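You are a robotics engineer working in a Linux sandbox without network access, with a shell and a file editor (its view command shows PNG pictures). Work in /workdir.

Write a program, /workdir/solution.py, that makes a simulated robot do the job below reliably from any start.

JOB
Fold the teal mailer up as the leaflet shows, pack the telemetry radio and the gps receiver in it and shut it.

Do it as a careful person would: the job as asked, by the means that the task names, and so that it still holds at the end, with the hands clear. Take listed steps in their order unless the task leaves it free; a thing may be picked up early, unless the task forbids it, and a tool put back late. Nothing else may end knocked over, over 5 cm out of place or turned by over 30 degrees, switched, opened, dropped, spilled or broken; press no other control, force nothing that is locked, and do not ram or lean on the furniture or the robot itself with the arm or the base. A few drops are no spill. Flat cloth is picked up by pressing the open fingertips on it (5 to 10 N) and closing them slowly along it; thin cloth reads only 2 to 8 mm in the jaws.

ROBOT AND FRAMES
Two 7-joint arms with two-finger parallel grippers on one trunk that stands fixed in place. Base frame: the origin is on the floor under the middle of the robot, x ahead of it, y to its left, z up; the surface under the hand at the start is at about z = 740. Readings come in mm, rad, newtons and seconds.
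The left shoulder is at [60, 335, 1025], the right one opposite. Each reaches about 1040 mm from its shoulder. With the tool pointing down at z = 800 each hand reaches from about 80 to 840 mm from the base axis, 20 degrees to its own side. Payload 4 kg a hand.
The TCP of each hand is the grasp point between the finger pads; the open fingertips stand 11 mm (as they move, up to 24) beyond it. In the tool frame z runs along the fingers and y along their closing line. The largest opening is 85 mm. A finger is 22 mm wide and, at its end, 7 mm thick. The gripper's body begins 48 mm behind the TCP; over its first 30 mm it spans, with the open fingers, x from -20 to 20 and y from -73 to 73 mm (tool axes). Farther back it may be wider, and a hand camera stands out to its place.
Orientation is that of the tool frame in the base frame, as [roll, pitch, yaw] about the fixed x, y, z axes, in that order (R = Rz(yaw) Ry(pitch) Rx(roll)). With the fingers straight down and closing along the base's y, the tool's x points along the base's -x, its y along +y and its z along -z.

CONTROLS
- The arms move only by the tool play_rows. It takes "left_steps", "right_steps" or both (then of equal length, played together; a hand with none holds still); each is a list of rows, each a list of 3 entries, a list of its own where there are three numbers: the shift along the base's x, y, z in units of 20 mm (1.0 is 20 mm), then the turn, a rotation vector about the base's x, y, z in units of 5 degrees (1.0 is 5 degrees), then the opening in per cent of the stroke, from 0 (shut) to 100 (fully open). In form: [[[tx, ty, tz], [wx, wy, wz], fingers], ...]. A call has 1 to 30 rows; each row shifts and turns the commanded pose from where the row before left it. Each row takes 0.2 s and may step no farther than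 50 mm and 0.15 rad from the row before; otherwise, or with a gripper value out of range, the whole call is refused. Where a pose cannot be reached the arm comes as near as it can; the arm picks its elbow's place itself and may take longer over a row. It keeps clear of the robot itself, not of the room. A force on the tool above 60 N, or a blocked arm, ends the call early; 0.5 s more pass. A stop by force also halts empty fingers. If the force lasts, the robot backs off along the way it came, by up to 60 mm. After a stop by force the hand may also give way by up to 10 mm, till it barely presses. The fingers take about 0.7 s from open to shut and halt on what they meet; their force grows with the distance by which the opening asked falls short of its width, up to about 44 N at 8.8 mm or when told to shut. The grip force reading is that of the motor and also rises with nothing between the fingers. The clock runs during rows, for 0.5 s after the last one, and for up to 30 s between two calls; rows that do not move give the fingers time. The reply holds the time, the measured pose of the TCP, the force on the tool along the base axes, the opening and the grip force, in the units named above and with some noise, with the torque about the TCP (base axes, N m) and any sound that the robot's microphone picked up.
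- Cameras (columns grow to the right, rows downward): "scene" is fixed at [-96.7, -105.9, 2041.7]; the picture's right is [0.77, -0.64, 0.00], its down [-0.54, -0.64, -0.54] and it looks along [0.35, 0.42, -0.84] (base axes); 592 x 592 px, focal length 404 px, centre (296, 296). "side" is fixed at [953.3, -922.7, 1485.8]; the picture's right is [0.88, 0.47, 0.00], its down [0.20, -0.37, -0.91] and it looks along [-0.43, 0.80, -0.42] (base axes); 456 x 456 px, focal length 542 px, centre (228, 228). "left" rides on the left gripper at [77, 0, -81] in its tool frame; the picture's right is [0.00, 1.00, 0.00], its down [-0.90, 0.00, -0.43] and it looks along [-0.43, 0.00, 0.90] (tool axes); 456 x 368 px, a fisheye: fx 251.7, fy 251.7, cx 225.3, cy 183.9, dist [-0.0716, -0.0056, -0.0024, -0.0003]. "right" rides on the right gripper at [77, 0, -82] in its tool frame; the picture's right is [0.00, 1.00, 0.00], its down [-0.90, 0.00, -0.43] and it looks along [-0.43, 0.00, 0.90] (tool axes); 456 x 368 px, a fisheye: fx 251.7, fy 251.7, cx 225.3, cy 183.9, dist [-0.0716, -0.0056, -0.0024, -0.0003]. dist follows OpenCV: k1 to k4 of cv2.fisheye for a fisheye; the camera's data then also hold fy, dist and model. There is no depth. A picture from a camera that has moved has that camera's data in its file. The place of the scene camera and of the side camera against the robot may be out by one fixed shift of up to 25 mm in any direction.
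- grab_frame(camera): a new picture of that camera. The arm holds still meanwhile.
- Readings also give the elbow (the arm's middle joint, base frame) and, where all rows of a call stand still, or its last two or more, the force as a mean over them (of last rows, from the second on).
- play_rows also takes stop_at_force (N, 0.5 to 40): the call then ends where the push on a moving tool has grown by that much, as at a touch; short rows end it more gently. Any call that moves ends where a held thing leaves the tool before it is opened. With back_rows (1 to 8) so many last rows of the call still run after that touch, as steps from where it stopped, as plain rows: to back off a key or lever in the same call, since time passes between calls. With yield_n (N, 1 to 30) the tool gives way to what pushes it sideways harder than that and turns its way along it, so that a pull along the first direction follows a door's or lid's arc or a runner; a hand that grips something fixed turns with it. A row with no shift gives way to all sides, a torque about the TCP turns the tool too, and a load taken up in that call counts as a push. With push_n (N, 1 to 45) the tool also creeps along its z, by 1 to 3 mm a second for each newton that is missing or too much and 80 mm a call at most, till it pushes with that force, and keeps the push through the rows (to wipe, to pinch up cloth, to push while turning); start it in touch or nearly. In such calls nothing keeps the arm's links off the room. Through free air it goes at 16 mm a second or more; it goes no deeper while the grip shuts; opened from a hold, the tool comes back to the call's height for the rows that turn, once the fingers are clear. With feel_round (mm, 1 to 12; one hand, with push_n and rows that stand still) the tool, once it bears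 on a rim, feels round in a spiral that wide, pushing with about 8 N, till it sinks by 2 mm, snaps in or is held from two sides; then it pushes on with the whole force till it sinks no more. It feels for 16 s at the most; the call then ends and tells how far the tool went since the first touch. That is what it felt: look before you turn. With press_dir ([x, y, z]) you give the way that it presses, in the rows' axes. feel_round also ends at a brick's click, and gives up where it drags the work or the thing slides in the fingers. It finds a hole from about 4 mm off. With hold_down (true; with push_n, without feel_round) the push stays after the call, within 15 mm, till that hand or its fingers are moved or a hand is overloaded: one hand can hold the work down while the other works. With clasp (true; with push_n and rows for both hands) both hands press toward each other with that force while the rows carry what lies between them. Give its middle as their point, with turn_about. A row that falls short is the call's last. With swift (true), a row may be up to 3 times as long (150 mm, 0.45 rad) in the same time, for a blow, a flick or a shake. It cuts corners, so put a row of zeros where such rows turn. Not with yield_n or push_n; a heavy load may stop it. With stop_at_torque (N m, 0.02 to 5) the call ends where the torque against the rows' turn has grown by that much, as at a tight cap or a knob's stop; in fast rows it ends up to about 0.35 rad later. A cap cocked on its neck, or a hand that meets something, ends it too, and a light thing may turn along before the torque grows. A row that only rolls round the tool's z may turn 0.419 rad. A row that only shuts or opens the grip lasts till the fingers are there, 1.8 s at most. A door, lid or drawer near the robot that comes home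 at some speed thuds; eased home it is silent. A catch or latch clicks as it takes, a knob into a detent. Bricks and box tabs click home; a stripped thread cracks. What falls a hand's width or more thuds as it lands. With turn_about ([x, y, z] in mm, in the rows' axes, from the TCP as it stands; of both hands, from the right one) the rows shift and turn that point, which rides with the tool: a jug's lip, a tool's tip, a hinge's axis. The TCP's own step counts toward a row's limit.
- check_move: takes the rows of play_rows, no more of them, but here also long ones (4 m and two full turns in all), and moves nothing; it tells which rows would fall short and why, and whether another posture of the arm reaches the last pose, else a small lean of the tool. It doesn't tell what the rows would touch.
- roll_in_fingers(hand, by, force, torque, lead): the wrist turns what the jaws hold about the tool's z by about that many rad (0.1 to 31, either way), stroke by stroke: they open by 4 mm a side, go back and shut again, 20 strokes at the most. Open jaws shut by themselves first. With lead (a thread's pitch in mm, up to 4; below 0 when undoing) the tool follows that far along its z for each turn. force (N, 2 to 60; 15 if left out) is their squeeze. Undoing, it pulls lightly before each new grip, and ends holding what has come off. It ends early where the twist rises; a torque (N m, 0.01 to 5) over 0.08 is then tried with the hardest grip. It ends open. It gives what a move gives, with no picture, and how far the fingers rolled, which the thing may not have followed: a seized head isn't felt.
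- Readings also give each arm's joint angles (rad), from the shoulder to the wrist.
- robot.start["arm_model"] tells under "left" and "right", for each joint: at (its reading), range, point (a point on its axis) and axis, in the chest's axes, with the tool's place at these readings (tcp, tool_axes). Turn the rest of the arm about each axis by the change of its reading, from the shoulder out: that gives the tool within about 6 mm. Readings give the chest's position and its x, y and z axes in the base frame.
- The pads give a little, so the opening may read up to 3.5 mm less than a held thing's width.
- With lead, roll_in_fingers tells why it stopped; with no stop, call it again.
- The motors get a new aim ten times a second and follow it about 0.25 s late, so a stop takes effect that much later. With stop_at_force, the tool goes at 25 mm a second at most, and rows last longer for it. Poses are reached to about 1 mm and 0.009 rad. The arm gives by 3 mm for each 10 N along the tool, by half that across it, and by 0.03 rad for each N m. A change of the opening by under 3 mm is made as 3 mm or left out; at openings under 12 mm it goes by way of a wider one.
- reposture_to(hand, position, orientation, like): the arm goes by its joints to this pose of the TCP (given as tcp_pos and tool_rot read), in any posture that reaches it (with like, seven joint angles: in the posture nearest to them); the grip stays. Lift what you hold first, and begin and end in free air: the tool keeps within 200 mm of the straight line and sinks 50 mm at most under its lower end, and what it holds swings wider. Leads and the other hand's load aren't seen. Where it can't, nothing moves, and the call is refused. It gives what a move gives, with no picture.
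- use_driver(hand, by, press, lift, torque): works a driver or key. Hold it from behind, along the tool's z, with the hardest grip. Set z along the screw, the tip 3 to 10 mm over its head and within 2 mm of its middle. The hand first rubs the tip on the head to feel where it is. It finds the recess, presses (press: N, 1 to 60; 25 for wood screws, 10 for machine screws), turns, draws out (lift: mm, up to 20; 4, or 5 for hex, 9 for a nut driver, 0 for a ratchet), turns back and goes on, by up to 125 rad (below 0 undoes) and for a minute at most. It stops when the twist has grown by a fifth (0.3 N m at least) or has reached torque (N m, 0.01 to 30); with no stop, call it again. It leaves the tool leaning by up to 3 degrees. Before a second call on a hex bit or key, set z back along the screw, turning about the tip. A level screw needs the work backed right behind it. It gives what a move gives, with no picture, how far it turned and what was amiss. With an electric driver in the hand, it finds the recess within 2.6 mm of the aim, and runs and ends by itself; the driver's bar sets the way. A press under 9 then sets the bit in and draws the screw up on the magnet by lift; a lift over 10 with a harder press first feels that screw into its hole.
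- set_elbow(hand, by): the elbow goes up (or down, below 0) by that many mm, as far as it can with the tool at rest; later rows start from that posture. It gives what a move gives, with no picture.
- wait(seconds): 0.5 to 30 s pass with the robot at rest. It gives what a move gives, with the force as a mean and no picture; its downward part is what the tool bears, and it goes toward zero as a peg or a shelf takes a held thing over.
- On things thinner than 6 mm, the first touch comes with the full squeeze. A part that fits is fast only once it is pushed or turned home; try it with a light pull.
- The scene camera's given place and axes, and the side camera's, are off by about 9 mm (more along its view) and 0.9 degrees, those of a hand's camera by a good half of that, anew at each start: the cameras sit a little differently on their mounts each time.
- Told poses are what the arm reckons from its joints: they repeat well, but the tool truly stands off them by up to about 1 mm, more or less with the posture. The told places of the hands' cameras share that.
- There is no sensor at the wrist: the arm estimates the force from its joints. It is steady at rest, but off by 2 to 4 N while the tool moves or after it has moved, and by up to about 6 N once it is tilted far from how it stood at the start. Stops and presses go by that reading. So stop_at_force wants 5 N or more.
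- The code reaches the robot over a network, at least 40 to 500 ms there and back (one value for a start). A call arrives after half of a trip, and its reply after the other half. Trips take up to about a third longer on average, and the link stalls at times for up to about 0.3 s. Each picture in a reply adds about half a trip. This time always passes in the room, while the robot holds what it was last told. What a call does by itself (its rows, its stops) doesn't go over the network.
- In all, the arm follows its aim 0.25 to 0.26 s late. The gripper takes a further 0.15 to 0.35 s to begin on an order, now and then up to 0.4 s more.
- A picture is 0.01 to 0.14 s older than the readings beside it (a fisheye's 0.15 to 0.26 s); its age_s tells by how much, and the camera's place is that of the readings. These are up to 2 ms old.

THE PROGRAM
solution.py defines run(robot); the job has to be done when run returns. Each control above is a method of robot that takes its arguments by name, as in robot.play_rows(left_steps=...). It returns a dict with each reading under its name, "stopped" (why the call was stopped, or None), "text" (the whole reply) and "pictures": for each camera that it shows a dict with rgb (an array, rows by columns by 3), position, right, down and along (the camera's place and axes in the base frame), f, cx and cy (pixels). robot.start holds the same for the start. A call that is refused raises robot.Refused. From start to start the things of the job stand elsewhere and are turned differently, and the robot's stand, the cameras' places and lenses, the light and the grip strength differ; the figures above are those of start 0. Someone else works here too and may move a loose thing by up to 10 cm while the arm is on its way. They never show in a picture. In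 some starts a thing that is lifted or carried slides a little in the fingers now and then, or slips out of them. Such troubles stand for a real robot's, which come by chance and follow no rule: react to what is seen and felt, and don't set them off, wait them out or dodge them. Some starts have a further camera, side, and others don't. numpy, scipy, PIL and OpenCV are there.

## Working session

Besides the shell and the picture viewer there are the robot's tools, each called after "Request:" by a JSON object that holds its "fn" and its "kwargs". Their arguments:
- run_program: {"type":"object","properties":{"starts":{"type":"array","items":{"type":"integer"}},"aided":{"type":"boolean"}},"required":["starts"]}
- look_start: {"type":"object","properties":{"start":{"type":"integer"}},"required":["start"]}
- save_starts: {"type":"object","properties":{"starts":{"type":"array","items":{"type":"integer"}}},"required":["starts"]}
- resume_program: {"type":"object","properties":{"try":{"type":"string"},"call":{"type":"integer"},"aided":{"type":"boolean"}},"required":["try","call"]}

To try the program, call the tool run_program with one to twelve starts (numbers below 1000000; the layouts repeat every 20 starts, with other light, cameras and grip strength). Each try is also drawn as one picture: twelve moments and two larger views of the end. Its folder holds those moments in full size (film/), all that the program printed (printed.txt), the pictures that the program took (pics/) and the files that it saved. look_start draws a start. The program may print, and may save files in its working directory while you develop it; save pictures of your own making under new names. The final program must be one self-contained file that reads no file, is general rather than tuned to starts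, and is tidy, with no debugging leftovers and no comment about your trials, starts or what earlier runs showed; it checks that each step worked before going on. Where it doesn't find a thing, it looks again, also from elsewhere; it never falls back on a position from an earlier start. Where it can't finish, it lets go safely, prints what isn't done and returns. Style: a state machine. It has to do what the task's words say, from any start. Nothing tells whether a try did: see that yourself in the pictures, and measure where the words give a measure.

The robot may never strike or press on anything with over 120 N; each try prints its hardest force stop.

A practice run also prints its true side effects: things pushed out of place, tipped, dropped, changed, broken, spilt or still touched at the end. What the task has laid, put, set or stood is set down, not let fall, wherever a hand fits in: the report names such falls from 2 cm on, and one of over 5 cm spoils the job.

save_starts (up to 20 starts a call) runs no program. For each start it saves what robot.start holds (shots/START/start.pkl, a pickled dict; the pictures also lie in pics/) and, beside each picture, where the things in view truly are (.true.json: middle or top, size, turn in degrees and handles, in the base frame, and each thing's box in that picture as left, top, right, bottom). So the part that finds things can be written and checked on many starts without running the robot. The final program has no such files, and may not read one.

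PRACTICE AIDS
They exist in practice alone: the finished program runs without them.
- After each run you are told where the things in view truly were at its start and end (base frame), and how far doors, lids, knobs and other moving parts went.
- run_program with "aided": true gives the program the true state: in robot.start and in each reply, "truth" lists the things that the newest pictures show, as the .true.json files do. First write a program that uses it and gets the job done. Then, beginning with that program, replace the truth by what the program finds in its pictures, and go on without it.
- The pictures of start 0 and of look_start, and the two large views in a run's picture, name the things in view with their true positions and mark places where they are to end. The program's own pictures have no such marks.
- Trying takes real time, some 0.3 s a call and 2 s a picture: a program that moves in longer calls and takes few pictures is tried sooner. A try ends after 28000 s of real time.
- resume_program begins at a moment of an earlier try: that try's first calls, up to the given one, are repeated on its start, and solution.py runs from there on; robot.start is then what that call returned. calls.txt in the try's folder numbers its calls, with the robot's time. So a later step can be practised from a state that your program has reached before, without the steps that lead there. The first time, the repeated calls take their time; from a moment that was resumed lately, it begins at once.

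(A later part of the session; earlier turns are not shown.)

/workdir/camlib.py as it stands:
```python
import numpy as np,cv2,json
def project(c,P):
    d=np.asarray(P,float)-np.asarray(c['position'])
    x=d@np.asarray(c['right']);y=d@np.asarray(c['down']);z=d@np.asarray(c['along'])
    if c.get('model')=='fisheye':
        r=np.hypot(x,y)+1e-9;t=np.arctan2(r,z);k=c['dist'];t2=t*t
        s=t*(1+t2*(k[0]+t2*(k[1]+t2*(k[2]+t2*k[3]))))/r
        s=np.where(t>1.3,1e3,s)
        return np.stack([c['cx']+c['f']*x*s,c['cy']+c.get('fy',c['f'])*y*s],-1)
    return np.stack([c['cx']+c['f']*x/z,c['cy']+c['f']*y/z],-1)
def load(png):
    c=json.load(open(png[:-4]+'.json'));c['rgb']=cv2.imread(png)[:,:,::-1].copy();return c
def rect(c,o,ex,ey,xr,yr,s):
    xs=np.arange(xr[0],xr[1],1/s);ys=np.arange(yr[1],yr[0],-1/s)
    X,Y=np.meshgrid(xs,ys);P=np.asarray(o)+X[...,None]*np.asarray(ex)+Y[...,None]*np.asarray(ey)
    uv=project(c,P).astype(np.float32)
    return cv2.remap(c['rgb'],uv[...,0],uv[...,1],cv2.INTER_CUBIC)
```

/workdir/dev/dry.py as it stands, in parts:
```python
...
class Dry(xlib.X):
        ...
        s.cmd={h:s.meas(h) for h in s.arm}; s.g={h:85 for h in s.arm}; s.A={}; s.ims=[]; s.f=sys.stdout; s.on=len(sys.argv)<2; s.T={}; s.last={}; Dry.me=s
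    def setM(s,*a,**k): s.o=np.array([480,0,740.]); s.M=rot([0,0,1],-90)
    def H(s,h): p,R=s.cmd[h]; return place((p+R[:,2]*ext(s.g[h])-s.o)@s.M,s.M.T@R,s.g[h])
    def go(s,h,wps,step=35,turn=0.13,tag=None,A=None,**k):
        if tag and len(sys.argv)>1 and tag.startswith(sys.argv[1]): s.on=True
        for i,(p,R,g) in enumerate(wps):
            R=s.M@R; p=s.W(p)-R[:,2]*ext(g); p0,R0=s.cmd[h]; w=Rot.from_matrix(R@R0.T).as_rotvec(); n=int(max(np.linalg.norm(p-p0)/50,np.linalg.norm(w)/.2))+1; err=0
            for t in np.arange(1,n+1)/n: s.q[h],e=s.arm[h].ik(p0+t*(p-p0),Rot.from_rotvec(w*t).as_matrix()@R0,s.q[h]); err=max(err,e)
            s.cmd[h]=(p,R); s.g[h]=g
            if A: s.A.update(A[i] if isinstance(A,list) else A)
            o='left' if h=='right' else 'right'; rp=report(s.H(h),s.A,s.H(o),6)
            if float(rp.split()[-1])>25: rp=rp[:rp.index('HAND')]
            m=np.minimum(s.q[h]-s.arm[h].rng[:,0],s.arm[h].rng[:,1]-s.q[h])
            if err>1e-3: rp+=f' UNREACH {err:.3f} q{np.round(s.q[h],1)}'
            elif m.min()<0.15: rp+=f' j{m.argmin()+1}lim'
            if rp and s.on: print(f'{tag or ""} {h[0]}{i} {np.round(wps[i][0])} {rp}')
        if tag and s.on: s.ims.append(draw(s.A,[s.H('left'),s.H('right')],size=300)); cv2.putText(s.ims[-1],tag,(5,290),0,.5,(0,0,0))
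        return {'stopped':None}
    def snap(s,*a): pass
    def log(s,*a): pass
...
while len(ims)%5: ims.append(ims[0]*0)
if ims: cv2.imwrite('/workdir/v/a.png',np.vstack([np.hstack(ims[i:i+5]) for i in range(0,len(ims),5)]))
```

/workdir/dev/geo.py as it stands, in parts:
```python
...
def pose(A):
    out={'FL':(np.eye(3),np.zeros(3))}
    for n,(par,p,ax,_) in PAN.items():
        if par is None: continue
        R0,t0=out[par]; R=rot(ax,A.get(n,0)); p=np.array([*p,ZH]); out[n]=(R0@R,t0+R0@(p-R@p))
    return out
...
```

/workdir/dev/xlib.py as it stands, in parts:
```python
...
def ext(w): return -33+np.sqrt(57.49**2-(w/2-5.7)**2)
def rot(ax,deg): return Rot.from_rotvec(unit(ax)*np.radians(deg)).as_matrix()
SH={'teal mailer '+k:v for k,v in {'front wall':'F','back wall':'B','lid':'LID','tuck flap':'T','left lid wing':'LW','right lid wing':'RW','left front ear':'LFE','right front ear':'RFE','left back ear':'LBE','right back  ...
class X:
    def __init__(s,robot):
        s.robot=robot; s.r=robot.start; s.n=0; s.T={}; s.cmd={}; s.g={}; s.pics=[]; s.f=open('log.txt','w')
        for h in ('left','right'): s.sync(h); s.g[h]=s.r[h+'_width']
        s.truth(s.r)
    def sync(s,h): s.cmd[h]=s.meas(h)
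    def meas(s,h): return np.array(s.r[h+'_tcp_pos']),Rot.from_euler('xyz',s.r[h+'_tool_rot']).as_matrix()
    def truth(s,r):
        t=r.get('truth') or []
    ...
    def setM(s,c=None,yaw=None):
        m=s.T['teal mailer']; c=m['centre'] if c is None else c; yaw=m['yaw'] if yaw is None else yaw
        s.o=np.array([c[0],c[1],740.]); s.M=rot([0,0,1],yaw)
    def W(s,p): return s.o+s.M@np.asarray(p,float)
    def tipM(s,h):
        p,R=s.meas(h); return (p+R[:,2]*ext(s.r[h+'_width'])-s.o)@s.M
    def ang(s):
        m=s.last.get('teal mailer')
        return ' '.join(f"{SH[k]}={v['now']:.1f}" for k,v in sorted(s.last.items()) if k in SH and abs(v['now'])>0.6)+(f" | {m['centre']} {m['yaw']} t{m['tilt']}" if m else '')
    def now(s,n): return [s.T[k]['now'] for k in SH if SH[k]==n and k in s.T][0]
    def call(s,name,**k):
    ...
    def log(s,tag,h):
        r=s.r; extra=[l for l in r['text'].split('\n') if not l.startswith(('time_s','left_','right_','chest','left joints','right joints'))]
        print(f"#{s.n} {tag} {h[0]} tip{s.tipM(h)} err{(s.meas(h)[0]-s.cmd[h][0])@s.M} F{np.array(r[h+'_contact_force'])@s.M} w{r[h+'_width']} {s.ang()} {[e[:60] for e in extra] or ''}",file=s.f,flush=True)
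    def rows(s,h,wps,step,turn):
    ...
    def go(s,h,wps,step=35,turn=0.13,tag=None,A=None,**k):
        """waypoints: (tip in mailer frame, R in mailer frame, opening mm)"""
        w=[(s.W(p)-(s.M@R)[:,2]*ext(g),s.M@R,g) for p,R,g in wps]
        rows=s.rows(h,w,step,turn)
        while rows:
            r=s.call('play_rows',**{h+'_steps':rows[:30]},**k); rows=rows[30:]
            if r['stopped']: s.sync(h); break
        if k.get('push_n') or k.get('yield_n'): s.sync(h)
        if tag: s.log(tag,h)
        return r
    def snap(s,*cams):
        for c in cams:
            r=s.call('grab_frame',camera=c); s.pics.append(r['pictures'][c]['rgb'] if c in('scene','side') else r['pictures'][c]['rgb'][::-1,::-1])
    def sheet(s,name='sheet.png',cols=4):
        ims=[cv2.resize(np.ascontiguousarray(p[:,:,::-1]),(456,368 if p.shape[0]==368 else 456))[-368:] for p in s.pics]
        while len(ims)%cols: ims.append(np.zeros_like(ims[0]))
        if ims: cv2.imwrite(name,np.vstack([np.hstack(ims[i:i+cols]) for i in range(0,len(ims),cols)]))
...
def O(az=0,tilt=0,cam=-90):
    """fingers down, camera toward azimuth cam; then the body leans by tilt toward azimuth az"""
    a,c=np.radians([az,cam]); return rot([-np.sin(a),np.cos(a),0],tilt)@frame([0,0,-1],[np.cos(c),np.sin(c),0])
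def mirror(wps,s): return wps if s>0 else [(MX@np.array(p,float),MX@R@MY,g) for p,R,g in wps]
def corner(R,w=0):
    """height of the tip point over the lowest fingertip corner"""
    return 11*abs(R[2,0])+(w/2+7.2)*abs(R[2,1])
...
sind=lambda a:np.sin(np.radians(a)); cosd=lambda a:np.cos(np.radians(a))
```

```bash
cd /workdir; for i in 4 3 2 1; do echo --; ./ll $i 130; done
```

```text
--
#3 hold r tip[-0.9 30.5  5.9] err[0. 0. 0.] F[  7.9 -10.4  35. ] w85.6  | [503.0, 51.0, 741.0] -88.0 t0 
#5 edge l tip[  -0.4 -118.4   -0.1] err[-0.3 -6.7  0.1] F[ -0.8 -14.3   5. ] w70.8  | [508.0, 53.0, 741.0] -88.0 t0 
#6 arc(5, 10) l tip[  -0.9 -117.7    7. ] err[-0.8 -6.7 -1.9] F[  0.1 -12.   -1. ] w70.8 F=7.0 | [509.0, 53.0, 741.0] -88.0 t0 
#7 arc(18, 26) l tip[  -1.  -114.2   20.7] err[-1.  -7.2 -2.1] F[ -0.7 -12.4   0.4] w70.8 F=20.8 | [509.0, 53.0, 741.0] -88.0 t0 
#8 arc(34, 42) l tip[  -0.8 -106.8   34.9] err[-0.7 -7.   0. ] F[ -0.9 -14.7   4.4] w70.8 F=36.4 | [509.0, 53.0, 741.0] -88.0 t0 
#9 release l tip[   0.4 -149.2   60.4] err[0.4 0.6 0.4] F[-0.4 -1.7 -0.4] w0.0 F=12.5 | [509.0, 53.0, 741.0] -88.0 t0 
#9 hold r tip[-2.5 35.7  5.5] err[-1.5  5.9 -0.7] F[ 4.4 -2.8 41.5] w86.4 F=12.5 | [509.0, 53.0, 741.0] -88.0 t0 
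#12 hold r tip[59.3 37.3  4.3] err[0. 0. 0.] F[-10.1   1.7  26. ] w0.0 F=12.5 | [515.0, 28.0, 741.0] -89.0 t0 
#13 pre l tip[ -29.4 -125.2    6.4] err[ 0.8 -0.2  0.7] F[ 0.5 -0.5  0.3] w0.0 F=12.5 | [515.0, 28.0, 741.0] -89.0 t0 
#14 sw l tip[-30.1 -98.2  17.1] err[0.  0.2 0.2] F[ 0.5 -0.8 -0.3] w0.0 F=12.7 | [515.0, 28.0, 741.0] -89.0 t0 
#15 sw l tip[-30.5 -60.2  43.9] err[-0.4  0.3  0.5] F[ 0.4 -1.1 -0.4] w0.0 F=12.7 | [515.0, 28.0, 741.0] -89.0 t0 
#16 over l tip[-30.3 -13.5  11.9] err[-0.2 -0.2  0.2] F[-0.1 -1.9  1.4] w0.0 F=12.7 | [515.0, 28.0, 741.0] -89.0 t0 
#17 back l tip[-29.6 -76.7  38.4] err[ 0.5 -0.9  0.3] F[-0.1  0.  -0.4] w0.0 F=12.7 | [516.0, 28.0, 741.0] -89.0 t0 
#18 rest l tip[-29.6 -76.7  38.4] err[ 0.5 -0.9  0.3] F[-0.1  0.  -0.4] w0.0 F=12.7 | [516.0, 28.0, 741.0] -89.0 t0 
#20 rest l tip[-29.6 -76.2  38.5] err[ 0.5 -0.4  0.4] F[-0.1  0.  -0.4] w0.0 F=12.7 | [516.0, 27.0, 741.0] -89.0 t0 
--
#3 hold r tip[-0.8 30.8  6.5] err[0. 0. 0.] F[ 7.6 -9.4 31.5] w85.7  | [503.0, 51.0, 741.0] -88.0 t0 ['head pan, tilt: [-0.106, 1.
#5 edge l tip[   0.9 -123.7    0.2] err[0. 0. 0.] F[ 0.4 -0.8 -1.7] w70.4  | [504.0, 52.0, 741.0] -88.0 t0 ['head pan, tilt: [-0.1
#6 arc(5, 10) l tip[  -0.5 -102.1    7.3] err[-0.5  0.9 -0.8] F[ 0.8 -0.7 -0.6] w70.4 F=0.7 | [522.0, 53.0, 741.0] -88.0 t0 ['head
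#7 arc(18, 26) l tip[ -0.7 -99.8  20.5] err[-0.7 -0.2 -0.4] F[ 0.6 -0.9 -0.8] w70.4 F=0.7 | [522.0, 53.0, 741.0] -88.0 t0 ['head p
#8 arc(34, 42) l tip[ -1.  -93.6  31.7] err[-1.   0.1 -0.4] F[ 0.5 -0.8  0. ] w70.4 F=0.7 | [522.0, 53.0, 741.0] -88.0 t0 ['head p
#9 release l tip[  -0.4 -149.7   59.4] err[-0.4  0.2 -0.4] F[ 0.7  0.7 -0.3] w4.8 F=0.7 | [521.0, 53.0, 741.0] -88.0 t0 ['head pan
#9 hold r tip[-1.9 30.8  7.1] err[-1.1  0.9  0.6] F[-1.4  0.1  1.7] w85.7 F=0.7 | [521.0, 53.0, 741.0] -88.0 t0 ['head pan, tilt: 
--
#3 hold r tip[-0.5 30.6  5.7] err[0. 0. 0.] F[ 9.3 -9.7 35.3] w85.5  | [503.0, 51.0, 741.0] -88.0 t0 
#5 edge l tip[  -0.5 -116.9    0.3] err[-0.5 -9.2  0.5] F[ -1.3 -15.1   3.4] w70.8  | [510.0, 53.0, 741.0] -88.0 t0 
#6 arc(5, 10) l tip[  -0.8 -116.1    6.1] err[-0.8 -9.  -2.4] F[  0.  -13.   -1.9] w70.8 F=5.6 | [510.0, 53.0, 741.0] -88.0 t0 
#7 arc(18, 26) l tip[  -0.9 -111.8   19.3] err[-0.9 -8.3 -2.5] F[  0.3 -11.1  -0.2] w70.4 F=17.9 | [511.0, 53.0, 741.0] -88.0 t0 
#8 arc(34, 42) l tip[  -0.6 -105.1   33.6] err[-0.6 -8.3  0. ] F[ -1.4 -13.7   4.4] w70.8 F=33.3 | [512.0, 53.0, 741.0] -88.0 t0 
#9 release l tip[  -0.6 -149.6   59.8] err[-0.5  0.3 -0.2] F[ 0.1  0.4 -1.7] w0.0 F=10.7 | [512.0, 53.0, 741.0] -88.0 t0 
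#9 hold r tip[-2.  37.5  5.2] err[-1.4  7.5 -0.9] F[ 5.8 -0.5 40.3] w86.8 F=10.7 | [512.0, 53.0, 741.0] -88.0 t0 
#12 hold r tip[59.3 36.6  4.6] err[0. 0. 0.] F[-8.4  1.1 27.8] w0.0 F=10.7 | [514.0, 30.0, 741.0] -89.0 t0 
#13 pre l tip[ -30.3 -125.8    5.1] err[-0.2 -0.8 -0.5] F[-0.2 -0.7 -0.4] w0.0 F=10.7 | [514.0, 30.0, 741.0] -89.0 t0 
#14 sw l tip[-30.5 -99.1  17. ] err[-0.4 -0.7  0.1] F[ 1.  -1.5 -0.2] w0.0 F=12.8 | [515.0, 29.0, 741.0] -89.0 t0 
#15 sw l tip[-30.  -60.3  43.4] err[0.  0.2 0. ] F[ 0.2 -0.1 -0.3] w0.0 F=12.8 | [515.0, 29.0, 741.0] -89.0 t0 
#16 over l tip[-30.8 -14.2  11.7] err[-0.5 -1.   0. ] F[-0.4 -1.2  0. ] w0.0 F=12.8 | [515.0, 29.0, 741.0] -89.0 t0 
#17 back l tip[-30.  -75.9  38.2] err[-0.  -0.1  0.1] F[ 0.6 -0.   0.1] w0.0 F=12.8 | [515.0, 29.0, 741.0] -89.0 t0 
#18 rest l tip[-30.  -75.9  38.2] err[-0.  -0.1  0.1] F[ 0.6 -0.   0.1] w0.0 F=12.8 | [515.0, 29.0, 741.0] -89.0 t0 
#20 rest l tip[-29.9 -76.2  38.2] err[ 0.1 -0.4  0.1] F[ 1.2 -0.4  1.2] w0.0 F=12.8 | [515.0, 29.0, 741.0] -89.0 t0 
--
#3 hold r tip[-1.5 30.8  6.1] err[0. 0. 0.] F[ 9.  -8.6 33.7] w85.7  | [493.0, 52.0, 741.0] -97.0 t0 ['head pan, tilt: [0.031, 1.1
#5 edge l tip[  -0.9 -115.8   -0.3] err[-0.9 -8.  -0.1] F[  0.4 -17.4   3.9] w70.8  | [501.0, 53.0, 741.0] -97.0 t0 ['head pan, ti
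#6 arc(5, 10) l tip[  -1.2 -114.1    6.6] err[-1.3 -6.9 -1.7] F[ -0.2 -17.5  -0.5] w70.3 F=6.1 | [502.0, 53.0, 741.0] -97.0 t0 ['h
#7 arc(18, 26) l tip[  -1.  -110.8   20.6] err[-1.  -7.3 -1.1] F[ -2.5 -16.6  -0.2] w70.3 F=20.2 | [503.0, 53.0, 741.0] -97.0 t0 [
#8 arc(34, 42) l tip[  -1.  -103.9   34.4] err[-1.  -7.   0.8] F[ -2.  -14.8   6.7] w70.8 F=35.5 | [503.0, 53.0, 741.0] -97.0 t0 [
#9 release l tip[  -0.8 -149.5   59.9] err[-0.9  0.4 -0.1] F[ 0.8 -2.5  1.8] w0.0 F=12.1 | [503.0, 53.0, 741.0] -97.0 t0 ['head pa
#9 hold r tip[-3.3 39.   5.6] err[-1.8  7.8 -1. ] F[ 4.6 -0.7 40.8] w87.1 F=12.1 | [503.0, 53.0, 741.0] -97.0 t0 ['head pan, tilt:
#12 hold r tip[59.2 36.7  4.9] err[0. 0. 0.] F[-10.3  -1.1  25.9] w0.0 F=12.1 | [503.0, 23.0, 741.0] -96.0 t0 ['head pan, tilt: [0
#13 pre l tip[ -15.3 -148.1   58.8] err[ 11.2 -17.2  56.5] F[ 0.1 -1.4 -0.5] w0.0 F=12.1 | [503.0, 23.0, 741.0] -96.0 t0 ['left ha
#14 sw l tip[ -15.4 -121.9   70.6] err[ 11.1 -17.6  57. ] F[-0.  -0.8 -2.5] w0.0 F=12.1 | [503.0, 23.0, 741.0] -96.0 t0 ['head pan
#15 sw l tip[-15.8 -83.7  96.1] err[ 10.8 -17.7  56.6] F[ 1.3 -1.8 -0.9] w0.0 F=12.1 | [503.0, 23.0, 741.0] -96.0 t0 ['head pan, t
#16 over l tip[-15.1 -38.5  68.3] err[ 11.4 -18.4  56.6] F[2.  0.4 1.6] w0.0 F=12.1 | [503.0, 23.0, 741.0] -96.0 t0 ['head pan, ti
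#17 back l tip[-15.  -99.4  90.7] err[ 11.6 -18.2  56.4] F[ 0.5 -1.6 -2.1] w0.0 F=12.1 | [503.0, 23.0, 741.0] -96.0 t0 ['head pan,
#18 rest l tip[-15.  -99.4  90.7] err[ 11.6 -18.2  56.4] F[ 0.5 -1.6 -2.1] w0.0 F=12.1 | [503.0, 23.0, 741.0] -96.0 t0 ['head pan,
#20 rest l tip[-15.1 -99.2  90.6] err[ 11.5 -18.   56.4] F[ 0.4 -1.8 -2.1] w0.0 F=12.1 | [503.0, 23.0, 741.0] -96.0 t0 ['head pan,
```

```bash
cd /workdir && cat runs/012_start45/calls.txt | cut -c1-260 | head -8; grep "#13" runs/012_start9/log.txt | cut -c110-; grep -n "" runs/012_start9/calls.txt | sed -n 12,14p | cut -c1-400; ls runs/012_start9
```

```text
1 1.7 s play_rows
2 4.9 s play_rows
3 6.4 s play_rows
4 9.3 s play_rows
5 10.6 s play_rows
6 11.9 s play_rows
7 13.0 s play_rows
8 14.2 s play_rows
0] -96.0 t0 ['left hand out of reach, approached as far as the arm can: ro', 'head pan, tilt: [0.031, 1.197]']
12:12 20.7 s play_rows
13:13 23.3 s play_rows
14:14 25.2 s play_rows
calls.txt
film
film.png
log.txt
pics
printed.txt
sheet.png
solution.py
```

```bash
cd /workdir && grep "#5" runs/012_start45/log.txt | cut -c110-; cat runs/012_start45/printed.txt | head; python3 - <<'EOF'
import pickle
for s in (5,9,6,8):
    d=pickle.load(open(f'shots/{s}/start.pkl','rb')); print(s,[k for k in d if 'head' in k], d['pictures']['scene']['position'])
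EOF
```

```text
head pan, tilt: [-0.106, 1.093]', 'stops so far: 1, the hardest at 60 N', 'stopped in row 3 (right hand): the force on the tool passed ']
5 [] [  40.5  -73.1 2129.3]
9 ['head pan, tilt'] [  13.9    2.3 1445. ]
6 ['head pan, tilt'] [  43.1    5.1 1470.4]
8 ['head pan, tilt'] [  22.1    0.  1450.6]
```

View /workdir/runs/012_start9/film.png

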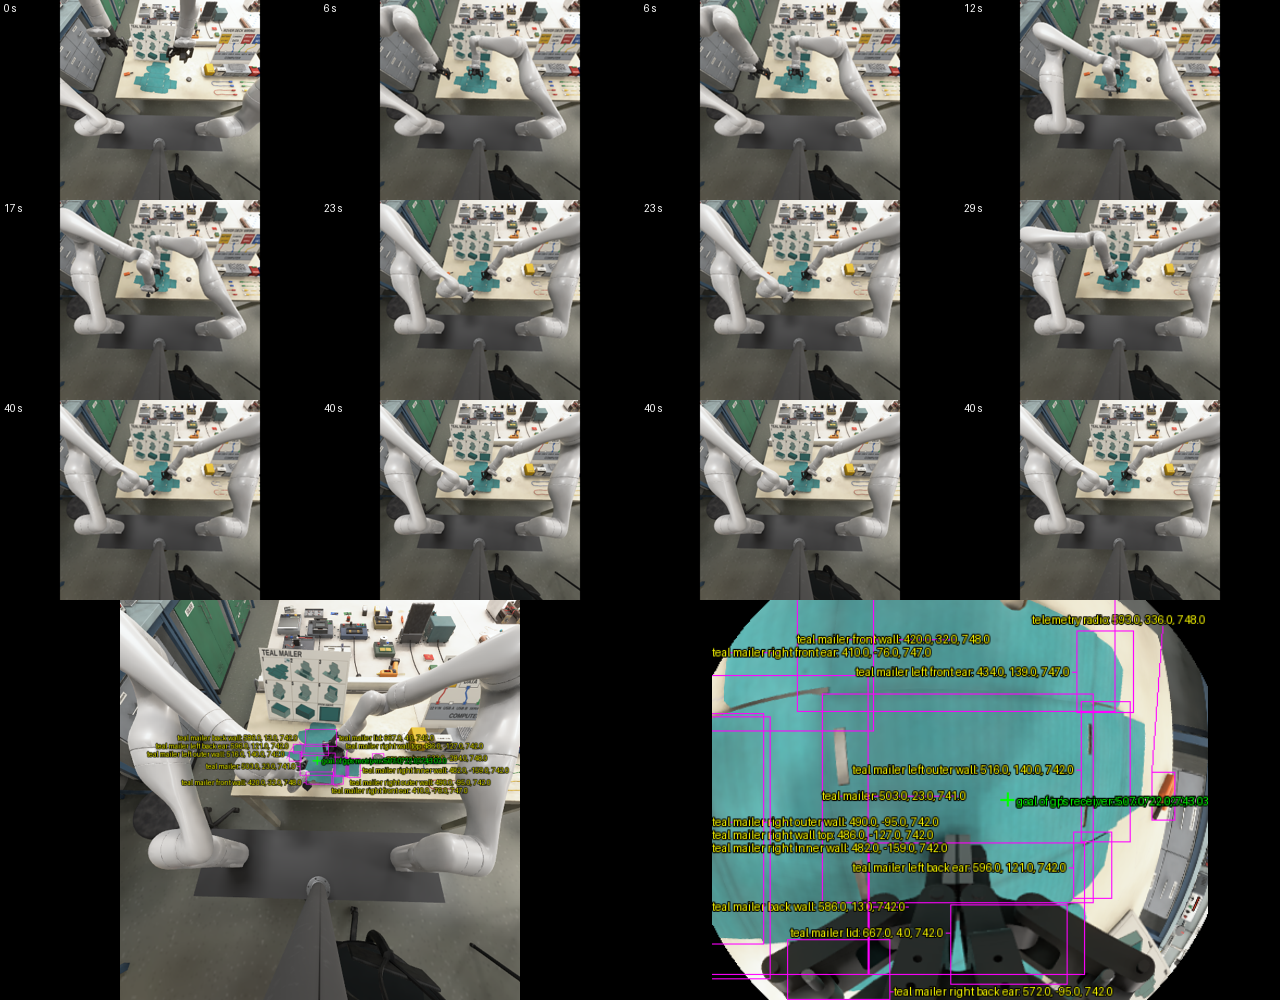

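```bash
cd /workdir && cat > /tmp/t.py <<'EOF'
import sys; sys.path.insert(0,'/workdir')
from camlib import *
ims=[]
for s in range(20):
    c=load(f'/workdir/shots/{s}/pics/000_scene.png')
    im=np.ascontiguousarray(rect(c,[0,0,740],[0,-1,0],[1,0,0],(-600,600),(100,1100),0.3)[:,:,::-1])
    for X in range(200,1100,200): cv2.line(im,(0,int((1100-X)*.3)),(8,int((1100-X)*.3)),(0,0,255),1)
    cv2.drawMarker(im,(180,int((1100-480)*.3)),(0,0,255),0,12)
    cv2.putText(im,str(s),(5,20),0,.7,(0,0,255),2); ims.append(im[:300,:360])
cv2.imwrite('/workdir/v/a.png',np.vstack([np.hstack(ims[i:i+5]) for i in range(0,20,5)]))
EOF
python3 /tmp/t.py
```

```text
(no output)
```

View /workdir/v/a.png

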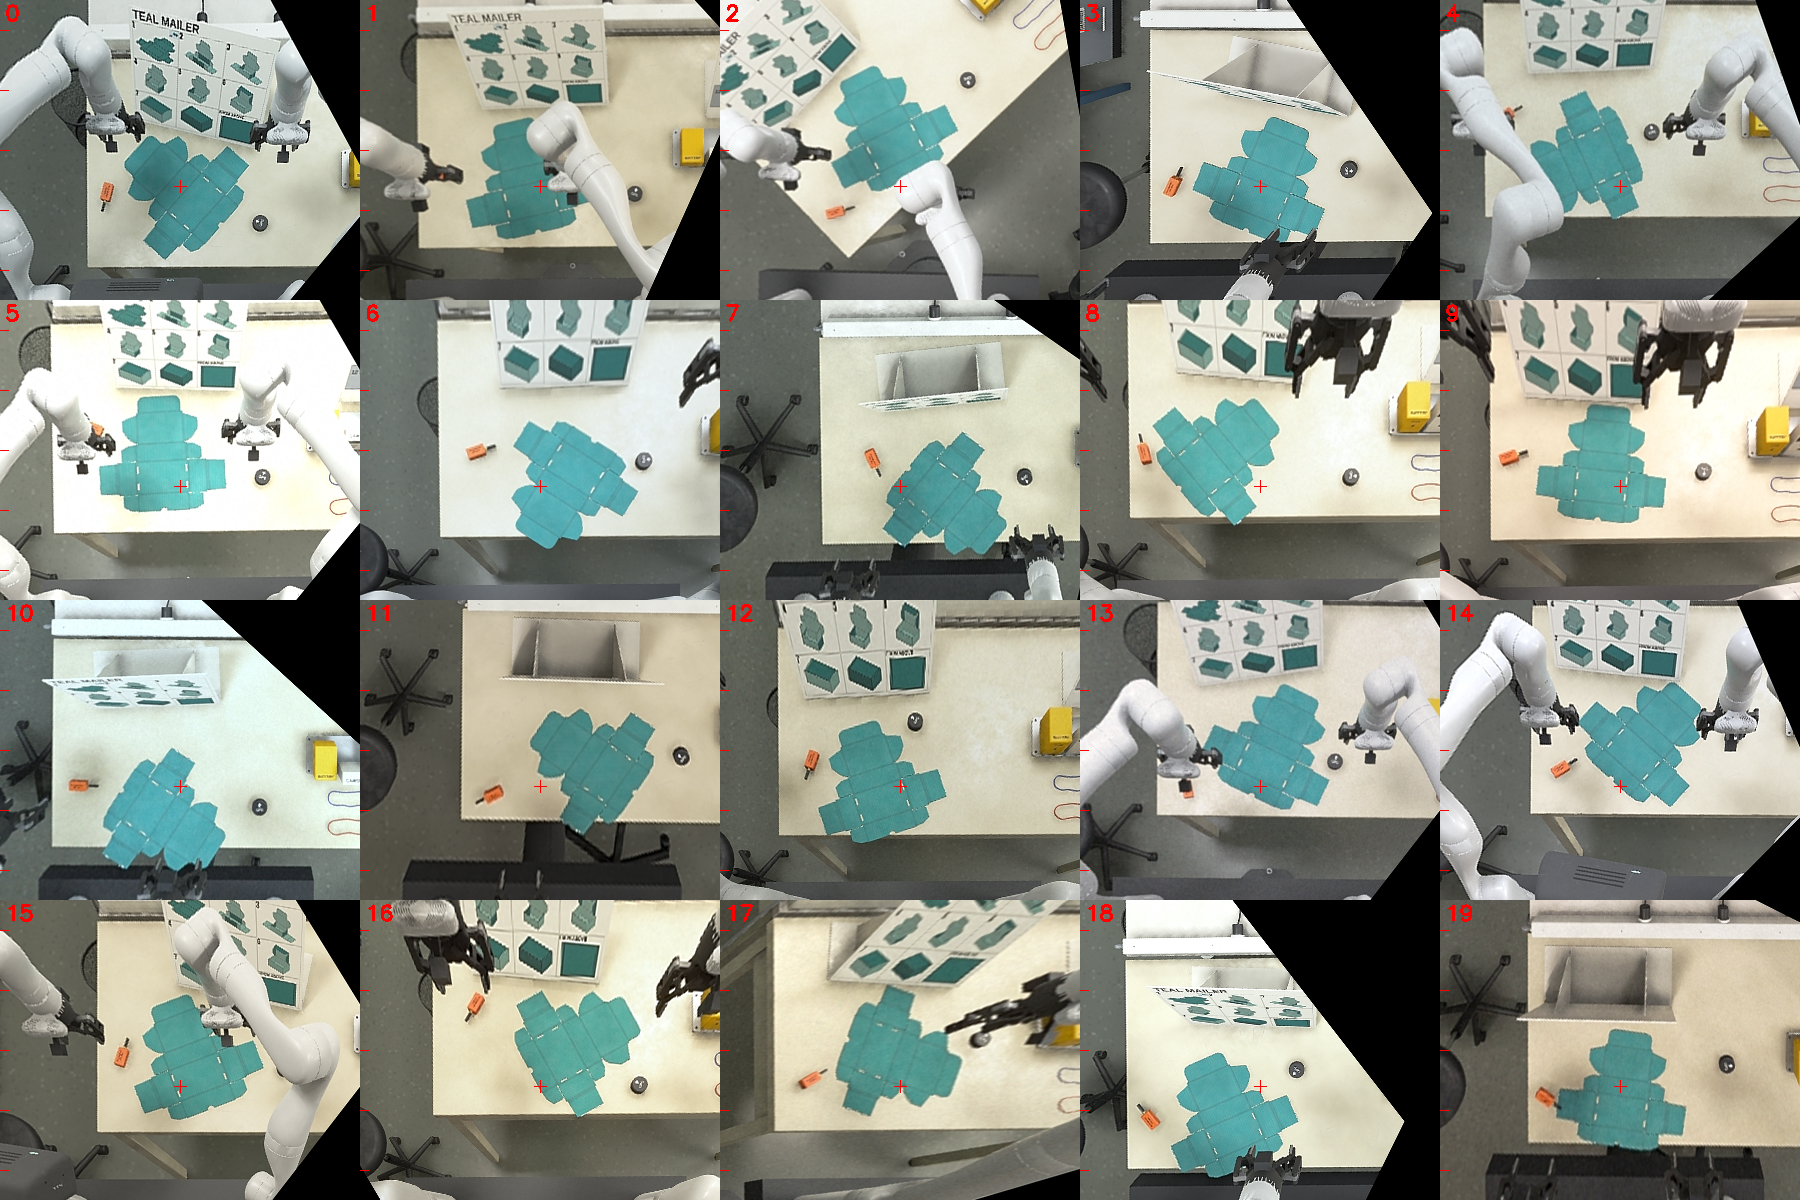

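```bash
cd /workdir && python3 - <<'EOF'
s=open('dev/xlib.py').read()
s=s.replace('''        s.o=np.array([c[0],c[1],740.]); s.M=rot([0,0,1],yaw)
''','''        import geo
        A={SH[k]:v['now'] for k,v in s.T.items() if k in SH}; P=[]; Q=[]; PO=geo.pose(A)
        for k,v in s.last.items():
            if k in SH and SH[k] in ('LO','RO','LT','RT','LI','RI','F','B'):
                par,p,_,_=geo.PAN[SH[k]]; R,t=PO[par]; P.append((R@np.array([*p,1.35])+t)[:2]); Q.append(v['pivot'][:2])
        if len(P)>=3:
            P=np.array(P); Q=np.array(Q); a=P-P.mean(0); b=Q-Q.mean(0); yaw=np.degrees(np.arctan2((a[:,0]*b[:,1]-a[:,1]*b[:,0]).sum(),(a*b).sum())); c=Q.mean(0)-rot([0,0,1],yaw)[:2,:2]@P.mean(0)
        s.o=np.array([c[0],c[1],740.]); s.M=rot([0,0,1],yaw)
''')
s=s.replace('''if not l.startswith(('time_s','left_','right_','chest','left joints','right joints'))''','''if not l.startswith(('time_s','left_','right_','chest','left joints','right joints','head pan','stops so far'))''')
s=s.replace("{[e[:60] for e in extra] or ''}","{[e[:110] for e in extra] or ''}")
s=s.replace('''(f" | {m['centre']} {m['yaw']} t{m['tilt']}" if m else '')''','''(" |d%.0f,%.0f,%.0f y%.0f t%d"%(*((m['centre']-s.o)@s.M-[0,0,1]),m['yaw']-np.degrees(np.arctan2(s.M[1,0],s.M[0,0])),m['tilt']) if m else '')''')
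s=s.replace('''{SH[k]}={v['now']:.1f}" for k,v in sorted(s.last.items()) if k in SH and abs(v['now'])>0.6)''','''{SH[k]}={v['now']:.0f}" for k,v in sorted(s.last.items()) if k in SH and s.changed(k,v['now']))''')
s=s.replace("    def now(s,n):","""    def changed(s,k,v):
        d=s.__dict__.setdefault('shown',{})
        if abs(d.get(k,0)-v)<1.2: return False
        d[k]=v; return True
    def full(s): s.shown={}
    def now(s,n):""")
s=s.replace("""tip{s.tipM(h)} err{(s.meas(h)[0]-s.cmd[h][0])@s.M} F{np.array(r[h+'_contact_force'])@s.M} w{r[h+'_width']}""","""p{ii(s.tipM(h))} e{ii((s.meas(h)[0]-s.cmd[h][0])@s.M)} F{ii(np.array(r[h+'_contact_force'])@s.M)} w{r[h+'_width']:.0f}""")
s=s.replace("class X:","def ii(v): return '('+','.join('%d'%round(a) for a in v)+')'\nclass X:")
s=s.replace("""            if r['stopped']: s.sync(h); break""","""            if r['stopped'] or 'out of reach' in r['text']:
                s.log('STOP '+str(tag),h); s.sync(h); break""")
s=s.replace("    def snap(s,*cams):","""    def here(s,h):
        p,R=s.cmd[h]; return (p+R[:,2]*ext(s.g[h])-s.o)@s.M,s.M.T@R,s.g[h]
    def up(s,h,dz=25,d=(0,0)):
        p,R,g=s.here(h); s.go(h,[(p+[*d,dz],R,g)]); s.sync(h)
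    def hold(s,h,xy,R,w,N,z0=2.7,high=60):
        z=corner(R,w)+z0
        s.go(h,[([*xy,z+high],R,w),([*xy,z+2],R,w)])
        s.go(h,[([*xy,z+1],R,w)]*4,push_n=N,press_dir=[0,0,-1],hold_down=True,tag='hold'); s.setM()
    def snap(s,*cams):""")
open('dev/xlib.py','w').write(s)
s=open('dev/dry.py').read()
s=s.replace("    def snap(s,*a): pass","    def sync(s,h): pass\n    def snap(s,*a): pass")
s=s.replace("s.o=np.array([480,0,740.])","s.o=np.array([getattr(s,'x0',480),0,740.])")
s=s.replace("            if rp and s.on:","            if rp and s.on and tag!='hold' or 'HAND' in rp and s.on:")
open('dev/dry.py','w').write(s)
EOF
cat > dev/st.py <<'EOF'
from xlib import *
H={1:'right',-1:'left'}
def park(x,s,p=(260,-60,170)): x.go(H[s],mirror([(p,O(),x.g[H[s]])],s))
def drag(x,to):
    x.hold('right',(0,0),O(),85,9); d=(np.array([*to,740.])-x.o)@x.M; p,R,g=x.here('right')
    x.go('right',[(p+[d[0],d[1],0],R,g)],step=12,push_n=9,press_dir=[0,0,-1],tag='drag'); x.up('right'); x.setM()
def pry(x,h,hinge,out,L,cam,w,I,top,name,k=1):
    hinge=np.array([*hinge,0.]); out=np.array([*out,0.]); D=O(cam=cam); Z=np.array([0,0,1.])
    def arc(a): return (hinge+out*(11+(L-I)*cosd(a))+Z*(-0.5+(L-I*.5)*sind(a)),D,w)
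    p=hinge+out*(L+17)
    x.go(h,[(p+Z*90,D,w),(p+Z*15,D,w),(p-Z*.5,D,w)])
    x.go(h,[arc(0),arc(0)],step=8,tag='edge')
    l=np.linspace(0,top,8)[1:]
    x.go(h,[arc(a) for a in l],step=15,tag='lift',A=[{name:a} for a in l])
    x.go(h,[(arc(top)[0]+out*30+Z*5,D,w),(arc(top)[0]+out*30+Z*70,D,w)],tag='off',A={name:.5*(top-14)})
def tuckpry(x):
    x.go('left',[([-200,150,170],O(),70),([-60,290,120],O(),70)])
    x.hold('right',(0,135),O(-90,25),85,32)
    pry(x,'left',(0,217.5),(0,1),52.5,-90,70,12,45,'T')
    x.up('right'); x.go('left',[([-230,200,170],O(),70)])
def sidepry(x,s):
    a,b=H[s],H[-s]; m=lambda R:mirror([([0,0,0],R,0)],s)[0][1]
    x.go(a,mirror([([240,0,150],O(cam=180),56)],s))
    x.go(b,mirror([([60,0,90],O(180,38),0)],s))
    x.hold(b,(s*100,0),m(O(180,38)),0,32,high=30)
    pry(x,a,(s*151,0),(s,0),60,180 if s>0 else 0,0,11,50,'RI' if s>0 else 'LI')
    x.up(b); x.go(b,mirror([([-60,0,150],O(),0)],s)); x.go(a,mirror([([250,0,150],O(),0)],s))
def backswing(x):
    x.go('right',[([200,-25,90],O(0,45,180),43)])
    x.hold('right',(141,-23),O(0,45,180),43,25)
    D=O(); X0=30; R=213.6; Z=np.array([0,0,1.])
    x.go('left',[([-100,290,120],D,0),([X0,290,80],D,0),([X0,287,1],D,0)])
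    def edge(a,ov,I=6): return ([X0,54+(R-I)*cosd(a+4.3)+11,max(1,1.35+R*sind(a+4.3)-ov)],D,0)
    for l in ((0,3,6),(10,15,20),(28,36,44),(52,60,70,80)):
        x.go('left',[edge(a,16+a/10) for a in l],step=20,tag='sw',A=[{'B':a} for a in l])
    def face(a,r,R=D):
        n=np.array([0,sind(a),-cosd(a)]); h=11*abs(n@R[:,0])+7.2*abs(n@R[:,1])
        return (np.array([X0,54+r*cosd(a),1.35+r*sind(a)])+n*(h+1.35),R,0)
    for l in (((90,190),(100,188),(110,185)),((120,180),(130,170),(138,150)),((145,110),(152,70),(158,45)),((164,42),(169,42))):
        x.go('left',[face(*a) for a in l],step=25,tag='over',A=[{'B':a[0]} for a in l])
    l=((158,45),(150,70),(140,110),(125,160),(105,185),(90,190),(75,190))
    x.go('left',[face(*a) for a in l],step=25,tag='back',A=[{'B':max(a[0],88)} for a in l])
EOF
cat > solution.py <<'EOF'
import sys; sys.path.insert(0,'/workdir/dev')
from st import *
def run(robot):
    x=X(robot); x.setM()
    park(x,-1); drag(x,(455,30))
    tuckpry(x); x.snap('scene'); x.setM()
    x.go('right',[([60,0,150],O(),85)])
    sidepry(x,-1); x.snap('scene'); x.setM()
    sidepry(x,1); x.snap('scene'); x.setM()
    backswing(x); x.snap('scene','side','left'); x.full(); x.log('end','right')
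    x.sheet()
EOF
python3 dev/dry.py | grep -v "^lift\|^edge.*pad.-[0-9.]* $"
```

```text
 r1 [0. 0. 5.] FL:pad+2.0 
drag r0 [-30. -25.   4.] FL:pad+1.0 
 l1 [-60 290 120]  UNREACH 0.649 q[ 0.5  1.6 -0.5  0.   0.7  2.   3.1]
 r1 [  0. 135.   9.] LID:pad-2.0 
 l0 [  0. 287.  90.]  UNREACH 0.801 q[ 0.6  1.7 -0.5  0.   0.6  2.   3.1]
 l1 [  0. 287.  15.]  UNREACH 0.869 q[ 0.5  1.8 -0.4  0.   0.4  2.   3. ]
 l2 [  0. 287.  -0.] T:pad+4.7  UNREACH 0.864 q[ 0.5  1.8 -0.2  0.   0.3  2.   2.9]
edge l0 [  0. 269.  -0.] T:pad+-3.2  UNREACH 0.710 q[ 0.5  1.7 -0.1  0.   0.1  2.   2.7]
edge l1 [  0. 269.  -0.] T:pad+-3.2  UNREACH 0.650 q[ 0.4  1.7  0.2  0.  -0.3  2.   2.6]
off l0 [  0. 287.  37.]  UNREACH 0.415 q[ 0.3  1.3  2.4  0.  -2.4  1.5  2.5]
off l1 [  0. 287. 102.]  UNREACH 0.488 q[ 0.3  1.2  2.4  0.  -2.4  1.5  2.5]
 l0 [-230  200  170]  UNREACH 0.342 q[ 0.4  1.6  2.7  0.9 -2.5  2.   3.1]
 l0 [-240.    0.  150.]  UNREACH 0.375 q[ 1.   0.7  1.3  1.8 -0.8  1.2  2.1]
 r1 [-100.    0.    9.] FL:pad-5.5 LO:pad-2.1 
 l2 [-228.    0.   -0.] LI:pad+4.7 
edge l0 [-211.    0.   -0.] LI:pad+-3.2 HAND cam/out+ 10
edge l1 [-211.    0.   -0.] LI:pad+-3.2 HAND cam/out+ 10
 l0 [-250.    0.  150.]  j7lim
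 l0 [60  0 90]  j7lim
 l1 [100.   0.   9.] FL:pad+5.5 RO:pad+2.5 
 r2 [228.   0.  -0.] RI:pad+4.7 
edge r0 [211.   0.  -0.] RI:pad+-3.2 HAND cam/out- 10
edge r1 [211.   0.  -0.] RI:pad+-3.2 HAND cam/out- 10
 r1 [141. -23.  12.] RO:pad-2.3 RT:pad-2.0 RI:pad+4.9 
 l0 [-100  290  120]  UNREACH 0.515 q[ 0.3  1.6 -0.2  0.   0.2  2.   2.9]
 l1 [ 30 290  80]  UNREACH 0.591 q[ 0.4  1.4  1.5  0.  -1.5  1.7  2.5]
 l2 [ 30 287   1]  UNREACH 0.442 q[ 0.3  1.4  2.3  0.  -2.3  1.4  2.5]
sw l0 [ 30. 272.   1.] T:pad+-4.9  UNREACH 0.377 q[ 0.4  1.4  2.4  0.  -2.4  1.5  2.5]
sw l1 [ 30. 271.  12.] T:pad+-4.9  UNREACH 0.385 q[ 0.4  1.4  2.4  0.  -2.4  1.5  2.5]
sw l2 [ 30. 269.  23.] T:pad+-4.9  UNREACH 0.384 q[ 0.4  1.3  2.4  0.  -2.4  1.5  2.5]
sw l0 [ 30. 266.  37.] T:pad+-4.9  UNREACH 0.377 q[ 0.4  1.3  2.4  0.  -2.4  1.5  2.5]
sw l1 [ 30. 261.  54.] T:pad+-4.9  UNREACH 0.359 q[ 0.4  1.3  2.4  0.  -2.4  1.5  2.5]
sw l2 [ 30. 254.  71.] T:pad+-4.9  UNREACH 0.333 q[ 0.4  1.3  2.4  0.  -2.4  1.6  2.5]
sw l0 [ 30. 240.  97.] T:pad+-4.9  UNREACH 0.270 q[ 0.4  1.3  2.4  0.  -2.4  1.6  2.5]
sw l1 [ 30. 223. 120.] T:pad+-4.9  UNREACH 0.183 q[ 0.5  1.3  2.4  0.  -2.4  1.7  2.5]
sw l2 [ 30. 203. 140.] T:pad+-4.9  UNREACH 0.063 q[ 0.5  1.3  2.4  0.  -2.4  1.8  2.6]
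sw l0 [ 30. 180. 158.] T:pad+-4.9  j6lim
sw l1 [ 30. 155. 172.] T:pad+-4.9  j6lim
sw l2 [ 30. 121. 184.] T:pad+-4.9  j6lim
sw l3 [ 30.  86. 190.] T:pad+-4.1  j7lim
over l0 [ 30.  66. 191.]  j7lim
over l1 [ 30.  33. 189.]  j7lim
over l2 [ 30.   2. 179.]  j7lim
over l0 [ 30. -27. 163.] T:pad+5.9  j7lim
over l1 [ 30. -48. 138.] T:pad+3.6  j7lim
over l2 [ 30. -52. 108.] LID:pad+0.2 T:pad+3.5  j7lim
over l0 [ 30. -32.  71.] LID:pad+0.0  j7lim
over l1 [30. -5. 40.] LID:pad+0.2  j7lim
over l2 [30. 14. 23.] B:pad+0.2 LID:pad+2.7  j7lim
over l0 [30. 15. 17.] B:pad+0.1 LID:pad+5.2  j7lim
over l1 [30. 13. 13.] B:pad+0.1 LID:pad+5.0  j7lim
back l0 [30. 14. 23.] B:pad+0.2 LID:pad+2.7  j7lim
back l1 [30. -3. 42.] LID:pad+0.1  j7lim
back l2 [ 30. -25.  79.] LID:pad+0.1  j7lim
back l3 [ 30. -29. 138.] LID:pad+1.7 T:pad+1.3 
```

```bash
cd /workdir && python3 - <<'EOF'
s=open('dev/dry.py').read()
s=s.replace("s.o=np.array([getattr(s,'x0',480),0,740.])","s.o=np.array([*getattr(s,'x0',(480,0)),740.])")
s=s.replace("            if rp and s.on and tag!='hold' or 'HAND' in rp and s.on:","            if tag in('hold','edge','lift') : rp=' '.join(w for w in rp.split() if ':pad' not in w)\n            if rp and s.on:")
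open('dev/dry.py','w').write(s)
s=open('dev/st.py').read()
s=s.replace('''    x.hold('right',(0,0),O(),85,9); d=''','''    x.hold('right',(0,-15),O(-90,10),85,9); d=''')
s=s.replace("x.up('right'); x.setM()\ndef pry","x.up('right'); x.x0=to; x.setM(); x.go('right',[([0,-20,150],O(-90,10),85)]); x.snap('right'); x.setM()\ndef pry")
s=s.replace("O(180,38)","O(180,46)").replace("(s*100,0)","(s*100,-8)").replace("(s*151,0)","(s*151,-8)")
s=s.replace("x.go(b,mirror([([-60,0,150],O(),0)],s))","x.go(b,mirror([([-160,-30,150],O(),0)],s))")
s=s.replace("X0=30","X0=0")
open('dev/st.py','w').write(s)
EOF
cat > solution.py <<'EOF'
import sys; sys.path.insert(0,'/workdir/dev')
from st import *
def run(robot):
    x=X(robot); x.setM()
    park(x,-1); drag(x,(410,80))
    tuckpry(x); x.snap('left'); x.setM()
    backswing(x); x.snap('scene','side','left'); x.full(); x.log('end','right')
    x.sheet()
EOF
python3 dev/dry.py
```

```text
 r1 [  0. -15.   7.] FL:pad+2.0 
drag r0 [-80. -85.   6.] F:pad-1.1 LFE:pad+1.1 
 r1 [  0. 135.   9.] LID:pad-2.0 
 l2 [  0. 287.  -0.] T:pad+4.7 
 r1 [141. -23.  12.] RO:pad-2.3 RT:pad-2.0 RI:pad+4.9 
sw l0 [  0. 272.   1.] T:pad--4.6 
sw l1 [  0. 271.  12.] T:pad--4.6 
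sw l2 [  0. 269.  23.] T:pad--4.6 
sw l0 [  0. 266.  37.] T:pad--4.6 
sw l1 [  0. 261.  54.] T:pad--4.6 
sw l2 [  0. 254.  71.] T:pad+-4.6 
sw l0 [  0. 240.  97.] T:back+-4.6 
sw l1 [  0. 223. 120.] T:back--4.7 
sw l2 [  0. 203. 140.] T:pad--4.6 
sw l0 [  0. 180. 158.] T:pad+-4.6 
sw l1 [  0. 155. 172.] T:pad--4.6 
sw l2 [  0. 121. 184.] T:pad+-4.6 
sw l3 [  0.  86. 190.] T:pad--4.6 
over l0 [  0. -27. 163.] T:pad+5.9 
over l1 [  0. -48. 138.] T:pad+3.6 
over l2 [  0. -52. 108.] LID:pad+0.2 T:pad+3.5 
over l0 [  0. -32.  71.] LID:pad+0.0 
over l1 [ 0. -5. 40.] LID:pad+0.2 
over l2 [ 0. 14. 23.] B:pad+0.2 LID:pad+2.7 
over l0 [ 0. 15. 17.] B:pad+0.1 LID:pad+5.2 
over l1 [ 0. 13. 13.] B:pad+0.1 LID:pad+5.0 
back l0 [ 0. 14. 23.] B:pad+0.2 LID:pad+2.7 
back l1 [ 0. -3. 42.] LID:pad+0.1 
back l2 [  0. -25.  79.] LID:pad+0.1 
back l3 [  0. -29. 138.] LID:pad+1.7 T:pad+1.3 
```

```bash
cd /workdir && sed -i 's/X0=0/X0=45/' dev/st.py && python3 dev/dry.py | grep -i "unre\|lim\|HAND"
```

```text
(no output)
```

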